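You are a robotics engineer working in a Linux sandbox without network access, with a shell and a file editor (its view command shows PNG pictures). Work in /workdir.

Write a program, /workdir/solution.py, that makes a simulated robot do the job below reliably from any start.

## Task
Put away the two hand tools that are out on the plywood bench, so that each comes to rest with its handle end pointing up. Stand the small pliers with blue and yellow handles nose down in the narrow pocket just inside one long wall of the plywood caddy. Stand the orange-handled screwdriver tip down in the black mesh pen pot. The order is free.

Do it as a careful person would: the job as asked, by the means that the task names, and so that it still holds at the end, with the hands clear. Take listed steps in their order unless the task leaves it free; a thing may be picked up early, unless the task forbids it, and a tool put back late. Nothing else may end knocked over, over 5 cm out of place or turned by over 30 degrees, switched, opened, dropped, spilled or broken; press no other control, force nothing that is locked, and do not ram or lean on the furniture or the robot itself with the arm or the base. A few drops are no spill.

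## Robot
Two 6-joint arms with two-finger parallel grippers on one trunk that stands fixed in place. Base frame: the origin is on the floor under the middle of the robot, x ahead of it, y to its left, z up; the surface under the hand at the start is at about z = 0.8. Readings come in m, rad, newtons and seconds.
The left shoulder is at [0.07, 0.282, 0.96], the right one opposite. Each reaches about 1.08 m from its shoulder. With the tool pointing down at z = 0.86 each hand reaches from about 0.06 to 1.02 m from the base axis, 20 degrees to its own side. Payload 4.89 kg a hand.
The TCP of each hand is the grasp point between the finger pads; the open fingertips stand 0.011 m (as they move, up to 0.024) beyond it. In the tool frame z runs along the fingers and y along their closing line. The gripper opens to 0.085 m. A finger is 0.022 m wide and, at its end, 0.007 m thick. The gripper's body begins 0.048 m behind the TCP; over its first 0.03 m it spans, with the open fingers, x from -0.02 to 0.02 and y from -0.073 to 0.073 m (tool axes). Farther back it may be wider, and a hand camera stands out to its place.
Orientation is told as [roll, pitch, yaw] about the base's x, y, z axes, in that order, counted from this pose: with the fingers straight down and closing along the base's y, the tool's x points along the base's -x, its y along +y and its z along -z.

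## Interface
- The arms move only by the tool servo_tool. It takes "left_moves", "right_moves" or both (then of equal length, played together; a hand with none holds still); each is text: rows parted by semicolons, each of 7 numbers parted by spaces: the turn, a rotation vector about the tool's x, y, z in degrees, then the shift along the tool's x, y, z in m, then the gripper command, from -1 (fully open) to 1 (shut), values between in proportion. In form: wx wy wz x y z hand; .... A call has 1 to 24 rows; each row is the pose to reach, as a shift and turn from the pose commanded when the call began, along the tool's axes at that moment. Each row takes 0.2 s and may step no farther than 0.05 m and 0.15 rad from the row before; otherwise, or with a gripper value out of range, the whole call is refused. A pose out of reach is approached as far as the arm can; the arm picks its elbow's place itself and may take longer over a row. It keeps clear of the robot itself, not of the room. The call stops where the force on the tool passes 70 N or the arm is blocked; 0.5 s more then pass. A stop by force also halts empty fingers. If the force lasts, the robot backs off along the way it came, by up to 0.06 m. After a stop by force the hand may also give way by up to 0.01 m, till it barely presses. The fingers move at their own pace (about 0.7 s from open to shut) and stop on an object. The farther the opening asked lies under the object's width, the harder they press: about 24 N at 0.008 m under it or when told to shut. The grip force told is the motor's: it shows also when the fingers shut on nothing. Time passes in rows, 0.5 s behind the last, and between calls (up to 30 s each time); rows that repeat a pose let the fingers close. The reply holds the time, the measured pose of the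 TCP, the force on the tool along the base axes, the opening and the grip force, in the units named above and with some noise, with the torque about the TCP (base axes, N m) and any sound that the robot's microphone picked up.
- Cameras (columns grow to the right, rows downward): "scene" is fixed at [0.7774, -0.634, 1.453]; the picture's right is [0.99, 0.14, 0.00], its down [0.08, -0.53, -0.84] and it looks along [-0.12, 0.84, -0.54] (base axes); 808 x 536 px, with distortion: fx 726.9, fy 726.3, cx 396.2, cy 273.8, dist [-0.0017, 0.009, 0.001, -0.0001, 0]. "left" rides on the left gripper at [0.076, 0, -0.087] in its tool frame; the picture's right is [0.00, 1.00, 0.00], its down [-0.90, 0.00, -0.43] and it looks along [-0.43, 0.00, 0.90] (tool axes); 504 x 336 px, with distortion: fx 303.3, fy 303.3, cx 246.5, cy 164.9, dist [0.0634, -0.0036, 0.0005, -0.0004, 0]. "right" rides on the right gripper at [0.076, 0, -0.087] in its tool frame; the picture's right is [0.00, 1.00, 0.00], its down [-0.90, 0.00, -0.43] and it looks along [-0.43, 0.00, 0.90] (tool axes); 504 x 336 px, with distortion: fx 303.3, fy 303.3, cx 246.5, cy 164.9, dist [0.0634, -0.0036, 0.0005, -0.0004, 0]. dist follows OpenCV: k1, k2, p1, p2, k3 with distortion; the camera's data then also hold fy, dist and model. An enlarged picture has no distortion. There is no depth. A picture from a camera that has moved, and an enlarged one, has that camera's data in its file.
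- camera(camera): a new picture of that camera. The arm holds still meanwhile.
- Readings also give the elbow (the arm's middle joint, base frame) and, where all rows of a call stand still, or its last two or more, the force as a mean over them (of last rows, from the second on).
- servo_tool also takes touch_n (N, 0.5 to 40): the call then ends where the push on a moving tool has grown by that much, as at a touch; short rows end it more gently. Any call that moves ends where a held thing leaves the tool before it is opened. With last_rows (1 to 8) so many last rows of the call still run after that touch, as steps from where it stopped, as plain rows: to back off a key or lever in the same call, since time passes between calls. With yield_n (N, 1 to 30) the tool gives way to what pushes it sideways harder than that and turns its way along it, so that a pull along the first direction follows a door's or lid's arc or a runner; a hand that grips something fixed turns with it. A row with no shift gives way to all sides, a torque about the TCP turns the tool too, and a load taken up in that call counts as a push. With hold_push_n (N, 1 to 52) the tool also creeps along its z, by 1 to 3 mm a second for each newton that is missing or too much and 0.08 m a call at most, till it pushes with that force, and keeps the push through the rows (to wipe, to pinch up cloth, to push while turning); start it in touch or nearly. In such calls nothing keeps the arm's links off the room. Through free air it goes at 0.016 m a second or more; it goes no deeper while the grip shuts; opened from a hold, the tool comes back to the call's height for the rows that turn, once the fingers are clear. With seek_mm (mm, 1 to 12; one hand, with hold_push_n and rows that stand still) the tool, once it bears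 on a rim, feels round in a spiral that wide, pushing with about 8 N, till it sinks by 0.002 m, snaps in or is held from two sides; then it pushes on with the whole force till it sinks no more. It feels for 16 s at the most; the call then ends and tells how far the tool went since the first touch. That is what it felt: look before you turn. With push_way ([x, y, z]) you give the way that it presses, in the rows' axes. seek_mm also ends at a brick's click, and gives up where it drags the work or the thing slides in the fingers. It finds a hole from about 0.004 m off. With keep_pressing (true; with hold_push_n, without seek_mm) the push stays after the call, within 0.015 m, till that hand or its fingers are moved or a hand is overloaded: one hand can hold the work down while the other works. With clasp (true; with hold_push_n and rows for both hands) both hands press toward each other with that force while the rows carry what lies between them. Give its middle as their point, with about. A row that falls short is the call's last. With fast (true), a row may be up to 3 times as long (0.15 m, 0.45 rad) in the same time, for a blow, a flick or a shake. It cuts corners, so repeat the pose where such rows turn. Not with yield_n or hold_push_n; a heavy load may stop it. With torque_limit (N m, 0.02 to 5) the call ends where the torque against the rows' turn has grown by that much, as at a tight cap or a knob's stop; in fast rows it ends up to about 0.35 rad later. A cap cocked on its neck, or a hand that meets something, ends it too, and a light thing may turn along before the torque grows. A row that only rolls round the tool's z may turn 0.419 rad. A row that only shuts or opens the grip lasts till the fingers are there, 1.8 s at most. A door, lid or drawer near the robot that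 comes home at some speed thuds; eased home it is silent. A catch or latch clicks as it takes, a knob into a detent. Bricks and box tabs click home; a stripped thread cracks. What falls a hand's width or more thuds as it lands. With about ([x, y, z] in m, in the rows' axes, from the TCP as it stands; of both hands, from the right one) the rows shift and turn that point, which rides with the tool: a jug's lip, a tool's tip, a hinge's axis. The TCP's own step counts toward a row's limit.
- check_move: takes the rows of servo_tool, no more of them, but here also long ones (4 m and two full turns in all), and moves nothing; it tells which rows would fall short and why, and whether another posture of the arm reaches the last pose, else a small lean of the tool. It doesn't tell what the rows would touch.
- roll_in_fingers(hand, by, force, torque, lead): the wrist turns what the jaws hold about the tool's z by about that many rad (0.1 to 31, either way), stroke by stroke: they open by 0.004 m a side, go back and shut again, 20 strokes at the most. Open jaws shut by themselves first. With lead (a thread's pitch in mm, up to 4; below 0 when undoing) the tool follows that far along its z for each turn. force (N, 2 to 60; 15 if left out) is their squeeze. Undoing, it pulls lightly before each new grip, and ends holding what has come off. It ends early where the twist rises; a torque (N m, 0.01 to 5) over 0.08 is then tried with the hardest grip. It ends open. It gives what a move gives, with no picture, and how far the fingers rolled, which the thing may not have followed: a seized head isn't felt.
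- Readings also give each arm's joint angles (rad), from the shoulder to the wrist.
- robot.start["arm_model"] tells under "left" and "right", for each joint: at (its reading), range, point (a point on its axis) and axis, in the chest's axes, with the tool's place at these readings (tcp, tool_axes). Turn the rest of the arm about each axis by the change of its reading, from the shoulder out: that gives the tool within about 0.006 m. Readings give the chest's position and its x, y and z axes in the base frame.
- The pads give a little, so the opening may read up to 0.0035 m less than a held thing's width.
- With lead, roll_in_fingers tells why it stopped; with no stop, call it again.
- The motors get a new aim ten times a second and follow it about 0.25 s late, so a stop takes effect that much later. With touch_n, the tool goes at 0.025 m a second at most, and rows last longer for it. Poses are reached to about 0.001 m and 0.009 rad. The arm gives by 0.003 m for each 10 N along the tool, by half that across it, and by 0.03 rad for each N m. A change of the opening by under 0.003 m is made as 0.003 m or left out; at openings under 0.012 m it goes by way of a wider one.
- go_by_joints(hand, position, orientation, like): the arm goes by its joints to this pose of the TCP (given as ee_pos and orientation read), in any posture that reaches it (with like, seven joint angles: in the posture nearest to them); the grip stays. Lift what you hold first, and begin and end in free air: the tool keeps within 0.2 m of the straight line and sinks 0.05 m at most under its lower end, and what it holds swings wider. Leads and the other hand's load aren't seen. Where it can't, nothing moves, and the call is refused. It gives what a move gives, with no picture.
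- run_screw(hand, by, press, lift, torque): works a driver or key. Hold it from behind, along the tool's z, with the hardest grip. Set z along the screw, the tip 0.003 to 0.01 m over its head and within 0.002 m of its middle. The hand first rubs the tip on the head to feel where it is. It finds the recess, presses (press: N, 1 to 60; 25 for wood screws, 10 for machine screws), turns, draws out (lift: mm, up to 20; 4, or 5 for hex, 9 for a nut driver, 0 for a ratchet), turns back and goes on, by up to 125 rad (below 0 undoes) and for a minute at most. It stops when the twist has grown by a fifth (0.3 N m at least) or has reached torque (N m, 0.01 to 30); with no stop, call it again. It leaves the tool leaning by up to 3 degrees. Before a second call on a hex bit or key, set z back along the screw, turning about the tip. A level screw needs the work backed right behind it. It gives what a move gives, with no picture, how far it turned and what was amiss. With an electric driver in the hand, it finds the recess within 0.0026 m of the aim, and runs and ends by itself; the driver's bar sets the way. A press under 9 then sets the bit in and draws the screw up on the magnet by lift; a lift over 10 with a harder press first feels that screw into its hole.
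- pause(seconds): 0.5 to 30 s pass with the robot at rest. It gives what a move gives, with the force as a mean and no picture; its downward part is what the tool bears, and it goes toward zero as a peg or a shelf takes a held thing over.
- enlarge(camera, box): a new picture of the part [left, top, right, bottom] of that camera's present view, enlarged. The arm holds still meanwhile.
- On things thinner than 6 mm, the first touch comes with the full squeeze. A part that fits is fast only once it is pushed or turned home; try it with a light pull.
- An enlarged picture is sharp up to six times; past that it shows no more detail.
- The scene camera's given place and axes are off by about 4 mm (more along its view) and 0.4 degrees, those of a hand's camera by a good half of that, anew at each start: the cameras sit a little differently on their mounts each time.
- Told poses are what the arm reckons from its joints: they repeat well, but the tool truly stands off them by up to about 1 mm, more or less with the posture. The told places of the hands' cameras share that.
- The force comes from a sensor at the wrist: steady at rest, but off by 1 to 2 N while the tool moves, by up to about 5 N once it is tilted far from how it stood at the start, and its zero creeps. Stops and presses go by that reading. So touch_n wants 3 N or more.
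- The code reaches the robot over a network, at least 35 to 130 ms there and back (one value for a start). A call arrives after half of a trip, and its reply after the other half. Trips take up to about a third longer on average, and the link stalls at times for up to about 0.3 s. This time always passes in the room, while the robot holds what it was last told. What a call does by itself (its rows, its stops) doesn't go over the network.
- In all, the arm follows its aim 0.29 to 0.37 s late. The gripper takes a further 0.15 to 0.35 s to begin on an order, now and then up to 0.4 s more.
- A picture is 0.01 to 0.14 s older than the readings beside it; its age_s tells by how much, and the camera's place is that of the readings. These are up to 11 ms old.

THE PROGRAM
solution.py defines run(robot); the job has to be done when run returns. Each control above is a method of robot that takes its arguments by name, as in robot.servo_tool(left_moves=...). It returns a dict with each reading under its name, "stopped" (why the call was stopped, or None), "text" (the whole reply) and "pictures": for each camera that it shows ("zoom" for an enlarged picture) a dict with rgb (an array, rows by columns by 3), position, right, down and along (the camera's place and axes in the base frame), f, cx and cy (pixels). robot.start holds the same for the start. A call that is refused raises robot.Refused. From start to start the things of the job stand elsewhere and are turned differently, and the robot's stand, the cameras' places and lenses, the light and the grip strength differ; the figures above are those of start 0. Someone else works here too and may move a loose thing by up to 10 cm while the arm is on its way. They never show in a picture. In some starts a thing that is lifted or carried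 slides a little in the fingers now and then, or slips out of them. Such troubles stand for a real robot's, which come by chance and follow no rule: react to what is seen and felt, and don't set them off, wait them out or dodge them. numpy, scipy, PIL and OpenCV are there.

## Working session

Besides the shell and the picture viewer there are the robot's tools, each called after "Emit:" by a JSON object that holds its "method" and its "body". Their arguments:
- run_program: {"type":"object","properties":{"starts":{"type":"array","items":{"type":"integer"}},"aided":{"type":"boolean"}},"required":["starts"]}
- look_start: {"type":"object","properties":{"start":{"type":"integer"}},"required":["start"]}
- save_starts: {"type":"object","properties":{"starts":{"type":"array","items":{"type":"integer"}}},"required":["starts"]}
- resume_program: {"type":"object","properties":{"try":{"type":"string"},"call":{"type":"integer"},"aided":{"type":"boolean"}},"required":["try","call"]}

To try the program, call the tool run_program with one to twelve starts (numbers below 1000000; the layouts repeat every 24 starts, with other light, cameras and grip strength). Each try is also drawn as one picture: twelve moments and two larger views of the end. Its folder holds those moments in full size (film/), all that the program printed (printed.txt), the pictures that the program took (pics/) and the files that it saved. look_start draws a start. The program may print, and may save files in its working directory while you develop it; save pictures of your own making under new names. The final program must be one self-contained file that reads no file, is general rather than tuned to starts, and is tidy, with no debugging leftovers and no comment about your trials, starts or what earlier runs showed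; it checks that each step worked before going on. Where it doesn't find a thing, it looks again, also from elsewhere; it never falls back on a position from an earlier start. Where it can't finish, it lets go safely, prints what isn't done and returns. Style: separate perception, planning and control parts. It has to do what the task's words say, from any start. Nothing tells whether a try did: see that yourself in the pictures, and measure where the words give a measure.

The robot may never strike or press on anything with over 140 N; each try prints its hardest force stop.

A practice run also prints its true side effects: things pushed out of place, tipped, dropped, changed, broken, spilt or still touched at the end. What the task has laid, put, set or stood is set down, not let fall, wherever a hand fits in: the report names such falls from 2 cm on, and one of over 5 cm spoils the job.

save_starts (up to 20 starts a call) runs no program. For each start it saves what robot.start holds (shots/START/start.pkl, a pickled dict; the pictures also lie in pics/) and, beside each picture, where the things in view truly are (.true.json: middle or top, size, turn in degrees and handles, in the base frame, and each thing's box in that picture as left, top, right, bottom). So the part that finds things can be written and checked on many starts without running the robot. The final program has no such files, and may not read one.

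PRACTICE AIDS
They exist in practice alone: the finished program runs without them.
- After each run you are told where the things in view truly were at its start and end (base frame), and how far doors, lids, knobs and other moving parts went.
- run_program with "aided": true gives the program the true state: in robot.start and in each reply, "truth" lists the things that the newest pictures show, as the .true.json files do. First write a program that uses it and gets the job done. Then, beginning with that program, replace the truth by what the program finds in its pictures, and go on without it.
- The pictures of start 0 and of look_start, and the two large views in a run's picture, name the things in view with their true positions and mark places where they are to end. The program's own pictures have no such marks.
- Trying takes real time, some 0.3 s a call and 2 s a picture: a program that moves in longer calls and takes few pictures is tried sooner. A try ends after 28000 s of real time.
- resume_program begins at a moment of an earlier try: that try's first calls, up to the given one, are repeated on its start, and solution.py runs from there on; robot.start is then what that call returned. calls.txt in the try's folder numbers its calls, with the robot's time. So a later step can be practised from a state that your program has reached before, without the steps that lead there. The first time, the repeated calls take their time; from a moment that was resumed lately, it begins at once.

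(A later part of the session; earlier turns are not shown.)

Emit:
{"method": "run_program", "body": {"starts": [83,84,85,86,87,88,89,90,91,92,93,94]}}

```text
start 83: the program ran to its end; ended at 264 s after 126 calls; force stops 0; side effects: none; picture: runs/021_start83/film.png
truly, at the start (base frame, m): small pliers middle [0.604, -0.15, 0.856], turned -150.0 degrees; front pocket of the caddy top [0.967, 0.018, 0.804], turned -90.0 degrees; cross screwdriver middle [0.823, 0.102, 0.815], turned 163.0 degrees; pen pot middle [0.626, -0.003, 0.849], turned -96.0 degrees; pliers handle middle [0.624, -0.138, 0.872], turned to 0.0 degrees (shut 0.0, open 28.0); sponge middle [0.71, 0.28, 0.816]; laptop lid middle [0.604, -0.337, 0.813], turned to -0.0 degrees (shut 0.0, open 125.0); full white filament spool middle [0.97, 0.37, 1.273], turned -90.0 degrees
truly, at the end (base frame, m): small pliers middle [0.968, 0.01, 0.861], turned -90.0 degrees; front pocket of the caddy top [0.967, 0.017, 0.804], turned -90.0 degrees; cross screwdriver middle [0.664, 0.009, 0.906], turned -169.0 degrees; pen pot middle [0.635, 0.0, 0.849], turned -100.0 degrees; laptop lid middle [0.604, -0.337, 0.813], turned to -0.0 degrees (shut 0.0, open 125.0); laptop middle [0.604, -0.337, 0.805], turned -90.0 degrees
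truly, parts that move: pliers handle turns from 0 (shut) to 28 (open) degrees: 0 at the start, 0 to 0 on the way, 0 at the end; laptop lid turns from 0 (shut) to 125 (open) degrees: -0 at the start, -0 to -0 on the way, -0 at the end
the left hand's move ended early: stopped in row 6 (left hand): the held thing left the tool; the commanded pose is now the measured one
Done: the pliers in the caddy.
Done: the screwdriver in the pen pot.

start 84: the program ran to its end; ended at 222 s after 117 calls; force stops 0; side effects: none; picture: runs/021_start84/film.png
truly, at the start (base frame, m): small pliers middle [0.608, -0.129, 0.856], turned 120.0 degrees; front pocket of the caddy top [0.917, -0.032, 0.804], turned -90.0 degrees; cross screwdriver middle [0.778, 0.14, 0.815], turned -170.0 degrees; pen pot middle [0.826, -0.12, 0.849], turned 96.0 degrees; laptop lid middle [0.554, -0.387, 0.813], turned to -0.0 degrees (shut 0.0, open 125.0); pliers handle middle [0.619, -0.149, 0.872], turned to 0.0 degrees (shut 0.0, open 28.0); laptop middle [0.554, -0.387, 0.805], turned -90.0 degrees; sponge middle [0.66, 0.23, 0.816]; full white filament spool middle [0.92, 0.32, 1.273], turned -90.0 degrees
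truly, at the end (base frame, m): small pliers middle [0.916, -0.023, 0.859], turned 90.0 degrees; front pocket of the caddy top [0.917, -0.034, 0.804], turned -90.0 degrees; cross screwdriver middle [0.87, -0.11, 0.906], turned -168.0 degrees; pen pot middle [0.84, -0.117, 0.849], turned 100.0 degrees; laptop lid middle [0.554, -0.387, 0.813], turned to -0.0 degrees (shut 0.0, open 125.0); laptop middle [0.554, -0.387, 0.805], turned -90.0 degrees
truly, parts that move: laptop lid turns from 0 (shut) to 125 (open) degrees: -0 at the start, -0 to -0 on the way, -0 at the end; pliers handle turns from 0 (shut) to 28 (open) degrees: 0 at the start, 0 to 0 on the way, 0 at the end; spray cleaner trigger turns from 0 (shut) to 20 (open) degrees: -0 at the start, -0 to -0 on the way, -0 at the end
the left hand's move ended early: stopped in row 5 (left hand): the held thing left the tool; the commanded pose is now the measured one
Done: the pliers in the caddy.
Done: the screwdriver in the pen pot.

start 85: the program ran to its end; ended at 302 s after 164 calls; force stops 0; side effects: none; picture: runs/021_start85/film.png
truly, at the start (base frame, m): small pliers middle [0.465, 0.177, 0.856], turned -43.0 degrees; front pocket of the caddy top [0.917, 0.068, 0.804], turned -90.0 degrees; cross screwdriver middle [0.809, 0.188, 0.815], turned 88.0 degrees; pen pot middle [0.776, -0.081, 0.849], turned 125.0 degrees; pliers handle middle [0.449, 0.192, 0.872], turned to 0.0 degrees (shut 0.0, open 28.0); full white filament spool middle [0.92, 0.42, 1.273], turned -90.0 degrees; sponge middle [0.66, 0.33, 0.816]; laptop lid middle [0.554, -0.286, 0.813], turned to -0.0 degrees (shut 0.0, open 125.0); laptop middle [0.554, -0.286, 0.805], turned -90.0 degrees
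truly, at the end (base frame, m): small pliers middle [0.919, 0.079, 0.86], turned 90.0 degrees; front pocket of the caddy top [0.917, 0.068, 0.804], turned -90.0 degrees; cross screwdriver middle [0.803, -0.113, 0.906], turned 131.0 degrees; pen pot middle [0.782, -0.09, 0.849], turned 132.0 degrees; laptop lid middle [0.554, -0.286, 0.813], turned to -0.0 degrees (shut 0.0, open 125.0); laptop middle [0.554, -0.286, 0.805], turned -90.0 degrees
truly, parts that move: pliers handle turns from 0 (shut) to 28 (open) degrees: 0 at the start, 0 to 0 on the way, 0 at the end; laptop lid turns from 0 (shut) to 125 (open) degrees: -0 at the start, -0 to -0 on the way, -0 at the end
the left hand's move ended early: stopped in row 6 (left hand): the held thing left the tool; the commanded pose is now the measured one
the pliers is not where it was seen before
the left hand's move ended early: stopped in row 11 (left hand): the held thing left the tool; the commanded pose is now the measured one
Done: the pliers in the caddy.
Done: the screwdriver in the pen pot.

start 86: the program ran to its end; ended at 263 s after 139 calls; force stops 0; side effects: none; picture: runs/021_start86/film.png
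truly, at the start (base frame, m): small pliers middle [0.54, -0.046, 0.856], turned 97.0 degrees; front pocket of the caddy top [0.967, 0.018, 0.804], turned -90.0 degrees; cross screwdriver middle [0.67, 0.069, 0.815], turned 42.0 degrees; pen pot middle [0.795, -0.094, 0.849], turned -93.0 degrees; pliers handle middle [0.543, -0.068, 0.872], turned to 0.0 degrees (shut 0.0, open 28.0); sponge middle [0.71, 0.28, 0.816]; laptop lid middle [0.604, -0.336, 0.813], turned to -0.0 degrees (shut 0.0, open 125.0); laptop middle [0.604, -0.336, 0.805], turned -90.0 degrees
truly, at the end (base frame, m): small pliers middle [0.966, 0.029, 0.86], turned 91.0 degrees; front pocket of the caddy top [0.967, 0.018, 0.804], turned -90.0 degrees; cross screwdriver middle [0.821, -0.119, 0.905], turned 127.0 degrees; pen pot middle [0.799, -0.098, 0.849], turned -95.0 degrees; laptop lid middle [0.604, -0.336, 0.813], turned to -0.0 degrees (shut 0.0, open 125.0); laptop middle [0.604, -0.336, 0.805], turned -90.0 degrees
truly, parts that move: pliers handle turns from 0 (shut) to 28 (open) degrees: 0 at the start, 0 to 0 on the way, 0 at the end; laptop lid turns from 0 (shut) to 125 (open) degrees: -0 at the start, -0 to -0 on the way, -0 at the end
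the left hand's move ended early: stopped in row 6 (left hand): the held thing left the tool; the commanded pose is now the measured one
the left hand's move ended early: stopped in row 6 (left hand): the held thing left the tool; the commanded pose is now the measured one
Done: the pliers in the caddy.
Done: the screwdriver in the pen pot.

start 87: the program ran to its end; ended at 168 s after 85 calls; force stops 0; side effects: none; picture: runs/021_start87/film.png
truly, at the start (base frame, m): small pliers middle [0.374, 0.041, 0.856], turned 35.0 degrees; front pocket of the caddy top [0.917, 0.018, 0.804], turned -90.0 degrees; cross screwdriver middle [0.796, 0.201, 0.815], turned 80.0 degrees; pen pot middle [0.829, -0.01, 0.849], turned 7.0 degrees; pliers handle middle [0.356, 0.028, 0.872], turned to 0.0 degrees (shut 0.0, open 28.0); sponge middle [0.66, 0.28, 0.816]; full white filament spool middle [0.92, 0.37, 1.273], turned -90.0 degrees
truly, at the end (base frame, m): small pliers middle [0.918, 0.012, 0.861], turned -90.0 degrees; front pocket of the caddy top [0.917, 0.018, 0.804], turned -90.0 degrees; cross screwdriver middle [0.852, -0.039, 0.906], turned 137.0 degrees; pen pot middle [0.833, -0.015, 0.849], turned 9.0 degrees; laptop lid middle [0.554, -0.336, 0.813], turned to -0.0 degrees (shut 0.0, open 125.0); laptop middle [0.554, -0.336, 0.805], turned -90.0 degrees
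truly, parts that move: pliers handle turns from 0 (shut) to 28 (open) degrees: 0 at the start, 0 to 0 on the way, 0 at the end; laptop lid turns from 0 (shut) to 125 (open) degrees: -0 at the start, -0 to -0 on the way, -0 at the end
Done: the pliers in the caddy.
Done: the screwdriver in the pen pot.

start 88: the program ran to its end; ended at 203 s after 97 calls; force stops 0; side effects: none; picture: runs/021_start88/film.png
truly, at the start (base frame, m): small pliers middle [0.582, 0.074, 0.856], turned 71.0 degrees; front pocket of the caddy top [0.917, 0.018, 0.804], turned -90.0 degrees; cross screwdriver middle [0.769, 0.029, 0.815], turned -56.0 degrees; pen pot middle [0.564, -0.101, 0.849], turned -23.0 degrees; pliers handle middle [0.575, 0.053, 0.872], turned to 0.0 degrees (shut 0.0, open 28.0); sponge middle [0.66, 0.28, 0.816]; laptop lid middle [0.554, -0.336, 0.813], turned to -0.0 degrees (shut 0.0, open 125.0); laptop middle [0.554, -0.336, 0.805], turned -90.0 degrees
truly, at the end (base frame, m): small pliers middle [0.918, 0.028, 0.859], turned 90.0 degrees; front pocket of the caddy top [0.917, 0.017, 0.804], turned -90.0 degrees; cross screwdriver middle [0.524, -0.1, 0.906], turned 1.0 degrees; pen pot middle [0.555, -0.102, 0.849], turned -27.0 degrees; laptop lid middle [0.554, -0.336, 0.813], turned to -0.0 degrees (shut 0.0, open 125.0); laptop middle [0.554, -0.336, 0.805], turned -90.0 degrees
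truly, parts that move: pliers handle turns from 0 (shut) to 28 (open) degrees: 0 at the start, 0 to 0 on the way, 0 at the end; laptop lid turns from 0 (shut) to 125 (open) degrees: -0 at the start, -0 to -0 on the way, -0 at the end
Done: the pliers in the caddy.
Done: the screwdriver in the pen pot.

start 89: the program ran to its end; ended at 167 s after 84 calls; force stops 0; side effects: none; picture: runs/021_start89/film.png
truly, at the start (base frame, m): small pliers middle [0.563, 0.051, 0.856], turned -41.0 degrees; front pocket of the caddy top [0.967, 0.018, 0.804], turned -90.0 degrees; cross screwdriver middle [0.716, 0.003, 0.815], turned 23.0 degrees; pen pot middle [0.83, -0.151, 0.849], turned 46.0 degrees; pliers handle middle [0.546, 0.066, 0.872], turned to 0.0 degrees (shut 0.0, open 28.0); laptop lid middle [0.604, -0.337, 0.813], turned to -0.0 degrees (shut 0.0, open 125.0); laptop middle [0.604, -0.337, 0.805], turned -90.0 degrees; sponge middle [0.71, 0.28, 0.816]
truly, at the end (base frame, m): small pliers middle [0.968, 0.012, 0.861], turned -90.0 degrees; front pocket of the caddy top [0.967, 0.018, 0.804], turned -90.0 degrees; cross screwdriver middle [0.848, -0.182, 0.905], turned 124.0 degrees; pen pot middle [0.832, -0.156, 0.849], turned 46.0 degrees; laptop lid middle [0.604, -0.337, 0.813], turned to -0.0 degrees (shut 0.0, open 125.0); laptop middle [0.604, -0.337, 0.805], turned -90.0 degrees
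truly, parts that move: pliers handle turns from 0 (shut) to 28 (open) degrees: 0 at the start, 0 to 0 on the way, 0 at the end; laptop lid turns from 0 (shut) to 125 (open) degrees: -0 at the start, -0 to -0 on the way, -0 at the end
Done: the pliers in the caddy.
Done: the screwdriver in the pen pot.

start 90: the program ran to its end; ended at 497 s after 258 calls; force stops 0; side effects: none; picture: runs/021_start90/film.png
truly, at the start (base frame, m): small pliers middle [0.751, 0.162, 0.856], turned 63.0 degrees; front pocket of the caddy top [1.017, 0.068, 0.804], turned -90.0 degrees; cross screwdriver middle [0.67, 0.092, 0.815], turned -8.0 degrees; pen pot middle [0.756, -0.056, 0.849], turned -10.0 degrees; pliers handle middle [0.741, 0.142, 0.872], turned to 0.0 degrees (shut 0.0, open 28.0); sponge middle [0.76, 0.33, 0.816]; laptop lid middle [0.654, -0.287, 0.813], turned to -0.0 degrees (shut 0.0, open 125.0); laptop middle [0.654, -0.287, 0.805], turned -90.0 degrees; full white filament spool middle [1.02, 0.42, 1.273], turned -90.0 degrees; glue stick middle [0.96, 0.35, 0.848], turned -90.0 degrees; used print sheet middle [0.818, 0.525, 0.801], turned -90.0 degrees
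truly, at the end (base frame, m): small pliers middle [1.017, 0.062, 0.861], turned -87.0 degrees; front pocket of the caddy top [1.017, 0.068, 0.804], turned -90.0 degrees; cross screwdriver middle [0.781, -0.029, 0.905], turned -133.0 degrees; pen pot middle [0.759, -0.051, 0.849], turned -12.0 degrees
truly, parts that move: pliers handle turns from 0 (shut) to 28 (open) degrees: 0 at the start, 0 to 0 on the way, 0 at the end; laptop lid turns from 0 (shut) to 125 (open) degrees: -0 at the start, -0 to -0 on the way, -0 at the end
the left hand's move ended early: stopped in row 12 (left hand): the held thing left the tool; the commanded pose is now the measured one
the left hand's move ended early: stopped in row 6 (left hand): the held thing left the tool; the commanded pose is now the measured one
the left hand's move ended early: stopped in row 5 (left hand): the held thing left the tool; the commanded pose is now the measured one
the left hand's move ended early: stopped in row 6 (left hand): the held thing left the tool; the commanded pose is now the measured one
the left hand's move ended early: stopped in row 8 (left hand): the held thing left the tool; the commanded pose is now the measured one
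the left hand's move ended early: stopped in row 7 (left hand): the held thing left the tool; the commanded pose is now the measured one
Done: the pliers in the caddy.
Done: the screwdriver in the pen pot.

start 91: the program ran to its end; ended at 267 s after 129 calls; force stops 0; side effects: none; picture: runs/021_start91/film.png
truly, at the start (base frame, m): small pliers middle [0.676, 0.033, 0.856], turned 45.0 degrees; front pocket of the caddy top [0.967, 0.068, 0.804], turned -90.0 degrees; cross screwdriver middle [0.744, 0.1, 0.815], turned -98.0 degrees; pen pot middle [0.894, 0.15, 0.849], turned -95.0 degrees; sponge middle [0.71, 0.33, 0.816]; pliers handle middle [0.661, 0.017, 0.872], turned to 0.0 degrees (shut 0.0, open 28.0); glue stick middle [0.91, 0.35, 0.848], turned -90.0 degrees; full white filament spool middle [0.97, 0.42, 1.273], turned -90.0 degrees; laptop lid middle [0.604, -0.286, 0.813], turned to -0.0 degrees (shut 0.0, open 125.0); laptop middle [0.604, -0.286, 0.805], turned -90.0 degrees; used print sheet middle [0.768, 0.525, 0.801], turned -90.0 degrees; beaker of water middle [0.95, 0.435, 0.847], turned -90.0 degrees
truly, at the end (base frame, m): small pliers middle [0.967, 0.079, 0.86], turned 90.0 degrees; front pocket of the caddy top [0.967, 0.068, 0.804], turned -90.0 degrees; cross screwdriver middle [0.935, 0.173, 0.906], turned -161.0 degrees; pen pot middle [0.908, 0.158, 0.849], turned -92.0 degrees; laptop lid middle [0.604, -0.286, 0.813], turned to -0.0 degrees (shut 0.0, open 125.0); laptop middle [0.604, -0.286, 0.805], turned -90.0 degrees
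truly, parts that move: pliers handle turns from 0 (shut) to 28 (open) degrees: 0 at the start, 0 to 0 on the way, 0 at the end; laptop lid turns from 0 (shut) to 125 (open) degrees: -0 at the start, -0 to -0 on the way, -0 at the end
the left hand's move ended early: stopped in row 11 (left hand): the held thing left the tool; the commanded pose is now the measured one
Done: the pliers in the caddy.
Done: the screwdriver in the pen pot.

start 92: the program ran to its end; ended at 206 s after 115 calls; force stops 0; side effects: none; picture: runs/021_start92/film.png
truly, at the start (base frame, m): small pliers middle [0.541, 0.186, 0.856], turned 108.0 degrees; front pocket of the caddy top [1.017, 0.068, 0.804], turned -90.0 degrees; cross screwdriver middle [0.604, 0.128, 0.815], turned -79.0 degrees; pen pot middle [0.927, 0.044, 0.849], turned -130.0 degrees; pliers handle middle [0.548, 0.165, 0.872], turned to 0.0 degrees (shut 0.0, open 28.0); sponge middle [0.76, 0.33, 0.816]
truly, at the end (base frame, m): small pliers middle [1.016, 0.08, 0.86], turned 90.0 degrees; front pocket of the caddy top [1.017, 0.068, 0.804], turned -90.0 degrees; cross screwdriver middle [0.91, 0.075, 0.899], turned -41.0 degrees; pen pot middle [0.926, 0.051, 0.849], turned -131.0 degrees
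truly, parts that move: pliers handle turns from 0 (shut) to 28 (open) degrees: 0 at the start, 0 to 0 on the way, 0 at the end; laptop lid turns from 0 (shut) to 125 (open) degrees: -0 at the start, -0 to -0 on the way, -0 at the end
Done: the pliers in the caddy.
Done: the screwdriver in the pen pot.

start 93: the program ran to its end; ended at 180 s after 90 calls; force stops 0; side effects: none; picture: runs/021_start93/film.png
truly, at the start (base frame, m): small pliers middle [0.618, 0.075, 0.856], turned -128.0 degrees; front pocket of the caddy top [1.017, 0.068, 0.804], turned -90.0 degrees; cross screwdriver middle [0.896, 0.191, 0.815], turned -45.0 degrees; pen pot middle [0.819, -0.052, 0.849], turned -15.0 degrees; pliers handle middle [0.631, 0.093, 0.872], turned to 0.0 degrees (shut 0.0, open 28.0); laptop lid middle [0.654, -0.287, 0.813], turned to -0.0 degrees (shut 0.0, open 125.0); laptop middle [0.654, -0.287, 0.805], turned -90.0 degrees; sponge middle [0.76, 0.33, 0.816]
truly, at the end (base frame, m): small pliers middle [1.018, 0.079, 0.86], turned 90.0 degrees; front pocket of the caddy top [1.017, 0.068, 0.804], turned -90.0 degrees; cross screwdriver middle [0.859, -0.055, 0.905], turned -176.0 degrees; pen pot middle [0.828, -0.055, 0.849], turned -9.0 degrees
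truly, parts that move: pliers handle turns from 0 (shut) to 28 (open) degrees: 0 at the start, 0 to 0 on the way, 0 at the end; laptop lid turns from 0 (shut) to 125 (open) degrees: -0 at the start, -0 to -0 on the way, -0 at the end
Done: the pliers in the caddy.
Done: the screwdriver in the pen pot.

start 94: the program ran to its end; ended at 319 s after 162 calls; force stops 0; side effects: none; picture: runs/021_start94/film.png
truly, at the start (base frame, m): small pliers middle [0.7, 0.043, 0.856], turned -178.0 degrees; front pocket of the caddy top [0.967, 0.068, 0.804], turned -90.0 degrees; cross screwdriver middle [0.762, 0.082, 0.815], turned -90.0 degrees; pen pot middle [0.838, 0.107, 0.849], turned -97.0 degrees; laptop lid middle [0.604, -0.286, 0.813], turned to -0.0 degrees (shut 0.0, open 125.0); laptop middle [0.604, -0.286, 0.805], turned -90.0 degrees; pliers handle middle [0.722, 0.044, 0.872], turned to 0.0 degrees (shut 0.0, open 28.0)
truly, at the end (base frame, m): small pliers middle [0.967, 0.079, 0.859], turned 90.0 degrees; front pocket of the caddy top [0.967, 0.068, 0.804], turned -90.0 degrees; cross screwdriver middle [0.872, 0.121, 0.905], turned -156.0 degrees; pen pot middle [0.843, 0.11, 0.849], turned -100.0 degrees; laptop lid middle [0.604, -0.286, 0.813], turned to -0.0 degrees (shut 0.0, open 125.0); laptop middle [0.604, -0.286, 0.805], turned -90.0 degrees
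truly, parts that move: laptop lid turns from 0 (shut) to 125 (open) degrees: -0 at the start, -0 to -0 on the way, -0 at the end; pliers handle turns from 0 (shut) to 28 (open) degrees: 0 at the start, 0 to 0 on the way, 0 at the end; spray cleaner trigger turns from 0 (shut) to 20 (open) degrees: -0 at the start, -0 to -0 on the way, -0 at the end
the left hand's move ended early: stopped in row 6 (left hand): the held thing left the tool; the commanded pose is now the measured one
the screwdriver is not where it was seen before
Done: the pliers in the caddy.
Done: the screwdriver in the pen pot.
```

View /workdir/runs/021_start92/film.png

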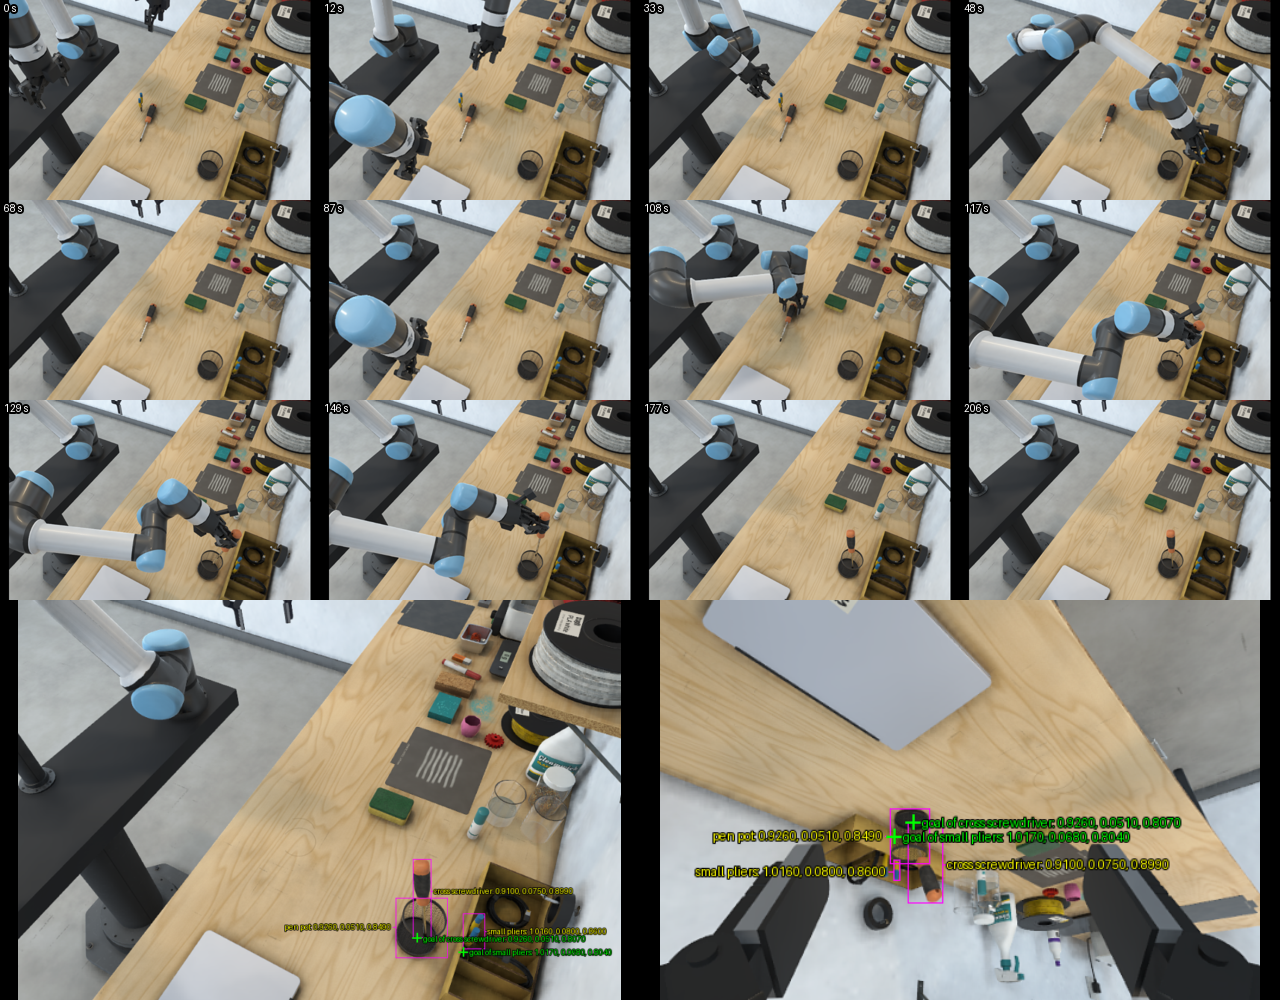

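```bash
cd /workdir/runs/021_start92 && ls . film pics | head -120; tail -50 calls.txt | cut -c1-200
```

```text
.:
calls.txt
film
film.png
pics
printed.txt
solution.py

film:
00_0s.png
01_12s.png
02_33s.png
03_48s.png
04_68s.png
05_87s.png
06_108s.png
07_117s.png
08_129s.png
09_146s.png
10_177s.png
11_206s.png

pics:
000_left.json
000_left.png
000_right.json
000_right.png
000_scene.json
000_scene.png
004_left.json
004_left.png
005_right.json
005_right.png
006_scene.json
006_scene.png
010_left.json
010_left.png
011_right.json
011_right.png
019_left.json
019_left.png
020_right.json
020_right.png
021_scene.json
021_scene.png
025_left.json
025_left.png
026_right.json
026_right.png
027_scene.json
027_scene.png
030_left.json
030_left.png
033_left.json
033_left.png
035_left.json
035_left.png
038_left.json
038_left.png
048_left.json
048_left.png
049_right.json
049_right.png
050_scene.json
050_scene.png
054_left.json
054_left.png
055_right.json
055_right.png
064_right.json
064_right.png
065_left.json
065_left.png
066_scene.json
066_scene.png
070_right.json
070_right.png
071_left.json
071_left.png
072_scene.json
072_scene.png
075_right.json
075_right.png
078_right.json
078_right.png
079_left.json
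079_left.png
080_scene.json
080_scene.png
082_right.json
082_right.png
083_left.json
083_left.png
084_scene.json
084_scene.png
086_right.json
086_right.png
087_left.json
087_left.png
088_scene.json
088_scene.png
090_right.json
090_right.png
091_left.json
091_left.png
092_scene.json
092_scene.png
095_right.json
095_right.png
096_left.json
096_left.png
097_scene.json
097_scene.png
099_right.json
099_right.png
100_left.json
100_left.png
101_scene.json
101_scene.png
104_right.json
66 122.0 s camera
67 122.1 s camera
68 122.2 s camera
69 124.8 s servo_tool
70 124.9 s camera
71 125.0 s camera
72 125.1 s camera
73 128.8 s servo_tool
74 128.9 s camera
75 129.1 s camera
76 129.2 s camera
77 132.3 s servo_tool
78 134.1 s servo_tool
79 134.2 s camera
80 134.3 s camera
81 134.4 s camera
82 139.9 s servo_tool
83 140.0 s camera
84 140.1 s camera
85 140.2 s camera
86 143.6 s servo_tool
87 145.4 s servo_tool
88 145.5 s camera
89 145.7 s camera
90 145.8 s camera
91 150.3 s servo_tool
92 150.4 s camera
93 150.5 s camera
94 150.6 s camera
95 157.1 s servo_tool
96 162.3 s servo_tool
97 163.9 s pause
98 165.2 s servo_tool
99 167.5 s servo_tool
100 173.0 s servo_tool
101 175.3 s servo_tool
102 176.8 s servo_tool
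103 176.9 s camera
104 177.0 s camera
105 177.1 s camera
106 180.3 s servo_tool
107 183.4 s servo_tool
108 183.5 s camera
109 183.6 s camera
110 191.2 s servo_tool
111 193.5 s servo_tool
112 193.6 s camera
113 193.8 s camera
114 203.5 s servo_tool
115 206.2 s servo_tool
```

```bash
cd /workdir/runs/021_start92 && ls pics | grep png | tail -22 | tr '\n' ' '; sed -n 55,68p calls.txt; python - <<'E'
import cv2,numpy as np,json,glob
def crop(n,pt,half=0.14,size=300):
    j=json.load(open(f'pics/{n}.json'));im=cv2.imread(f'pics/{n}.png')
    A=np.array([j['right'],j['down'],j['along']]);l=A@(np.array(pt)-j['position']);px=j['f']*l[:2]/l[2]+[j['cx'],j['cy']];k=j['f']*half/l[2];s=size/(2*k)
    o=cv2.warpAffine(im,np.array([[s,0,size/2-s*px[0]],[0,s,size/2-s*px[1]]]),(size,size),flags=cv2.INTER_CUBIC)
    cv2.putText(o,n,(3,14),0,0.5,(0,0,255),1);return o
names=sorted(f[5:-4] for f in glob.glob('pics/*scene.png'))
names=[n for n in names if int(n[:3])>=80]
ims=[crop(n,(0.926,0.051,0.93),0.17) for n in names]+[crop(n,(0.926,0.051,0.9)) for n in sorted(f[5:-4] for f in glob.glob('pics/*t.png'))[-4:]]
while len(ims)%4: ims.append(ims[0]*0)
cv2.imwrite('/workdir/dev/m1.png',np.vstack([np.hstack(ims[i:i+4]) for i in range(0,len(ims),4)]))
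E
```

```text
090_right.png 091_left.png 092_scene.png 095_right.png 096_left.png 097_scene.png 099_right.png 100_left.png 101_scene.png 104_right.png 105_left.png 106_scene.png 108_right.png 109_left.png 110_scene.png 121_left.png 122_right.png 123_scene.png 126_left.png 127_right.png 131_left.png 132_right.png 55 107.9 s camera
56 108.0 s camera
57 108.1 s camera
58 110.4 s servo_tool
59 112.3 s servo_tool
60 112.3 s camera
61 117.0 s servo_tool
62 117.1 s camera
63 117.2 s camera
64 117.3 s camera
65 121.9 s servo_tool
66 122.0 s camera
67 122.1 s camera
68 122.2 s camera
```

View /workdir/dev/m1.png

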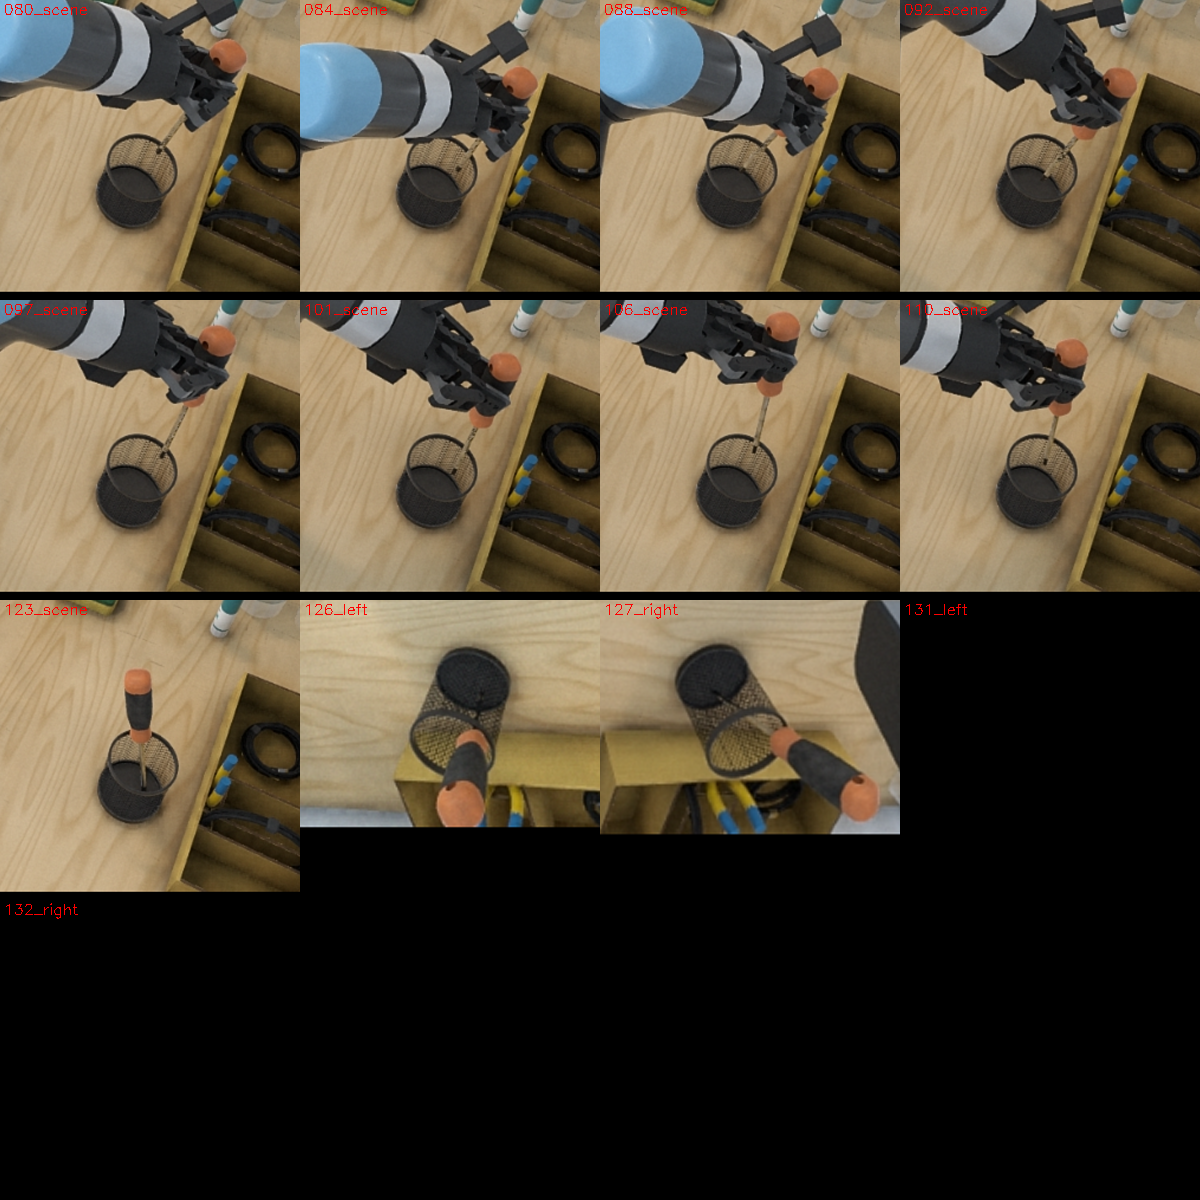

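```bash
cd /workdir && python - <<'E'
import glob,re,collections,os
rows=[]
for d in sorted(glob.glob('runs/01[58]_*')+glob.glob('runs/020_*')):
    if not os.path.exists(d+'/log.txt'): continue
    L=open(d+'/log.txt').read().split('\n');cur=None;out=[]
    for i,l in enumerate(L):
        m=re.match(r'  pick (\w+) .*w=([\d.]+) grip=\[(.*?)\] z\[(.*?)\]',l)
        if m: pk=m
        m=re.match(r'take \[\] (\w+)',l)
        if m: cur=dict(tool=m[1],hand=pk[1],z=None,res='-',lifted=False);out.append(cur)
        if cur:
            m=re.match(r'  find_again '+cur['tool']+r': sup.* z\[(.*?)\]',l)
            if m and not cur['lifted']: cur['z']=float(m[1].split()[2])
            if l.startswith('lift') and not cur['lifted']: cur['lifted']=True;cur['res']='ok';cur['n']=0
            m=re.search(r'rows=(\d+) pos=\[(.*?)\] open=([\d.]+).*stop=(.*)',l)
            if m and cur['lifted'] and cur['res']=='ok':
                cur['n']+=1
                if 'left the tool' in m[4]: cur['res']=f"SLIP{cur['n']}"
            if l.startswith('survey'): cur=None
    print(os.path.basename(d),' '.join(f"{c['tool'][0]}{'U' if c['z']>0.5 else 'L'}{c['hand'][0]}:{c['res']}" for c in out if c['lifted']))
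    rows+=[c for c in out if c['lifted']]
C=collections.Counter((c['tool'],c['z']>0.5,c['res'][:4]) for c in rows)
for k in sorted(C): print(k,C[k])
E
```

```text
015_start32 
015_start48 
015_start49 
015_start50 
015_start51 
015_start52 
015_start53 
015_start54 
015_start55 
015_start56 
015_start57 
015_start58 
018_start59 pUr:ok sLr:ok
018_start60 pUl:SLIP1 pLl:SLIP2 pLl:ok sLl:ok
018_start61 pUl:ok sLl:ok
018_start62 pUl:ok sLl:ok
018_start63 pUl:ok sLl:ok
018_start64 pUr:ok sLr:ok
018_start65 pUl:ok sLl:ok
018_start66 pUl:SLIP2 pLl:SLIP2 pLl:ok pLl:ok pLl:ok sLl:ok
018_start67 pUr:ok sLl:ok
018_start68 pUl:ok sLr:SLIP2 sLl:ok
018_start69 pUl:SLIP2 pLl:ok sLl:ok
018_start70 pUl:SLIP1 pLr:SLIP1 pLr:ok sLl:SLIP2
020_start71 pUl:ok sLr:ok
020_start72 pUl:ok sLl:ok
020_start73 pUl:ok sLl:ok
020_start74 pUl:SLIP1 pLl:ok sLl:SLIP1 sLr:SLIP2 sLl:ok sLl:ok
020_start75 pUr:ok sLr:SLIP1 sLr:ok sUr:ok
020_start76 pUl:ok sLl:ok sLl:ok sLl:ok
020_start77 pUl:ok pLr:SLIP1 pLl:ok sLr:SLIP2 sLl:SLIP1 sLl:ok sLr:ok sUr:ok sLr:ok
020_start78 pUl:ok sLl:ok
020_start79 pUr:ok sLl:ok
020_start80 pUl:ok sLr:SLIP1 sLl:ok
020_start81 pUl:ok sLl:ok
020_start82 pUl:ok sLl:ok
('pliers', False, 'SLIP') 4
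('pliers', False, 'ok') 8
('pliers', True, 'SLIP') 5
('pliers', True, 'ok') 19
('screwdriver', False, 'SLIP') 8
('screwdriver', False, 'ok') 28
('screwdriver', True, 'ok') 2
```

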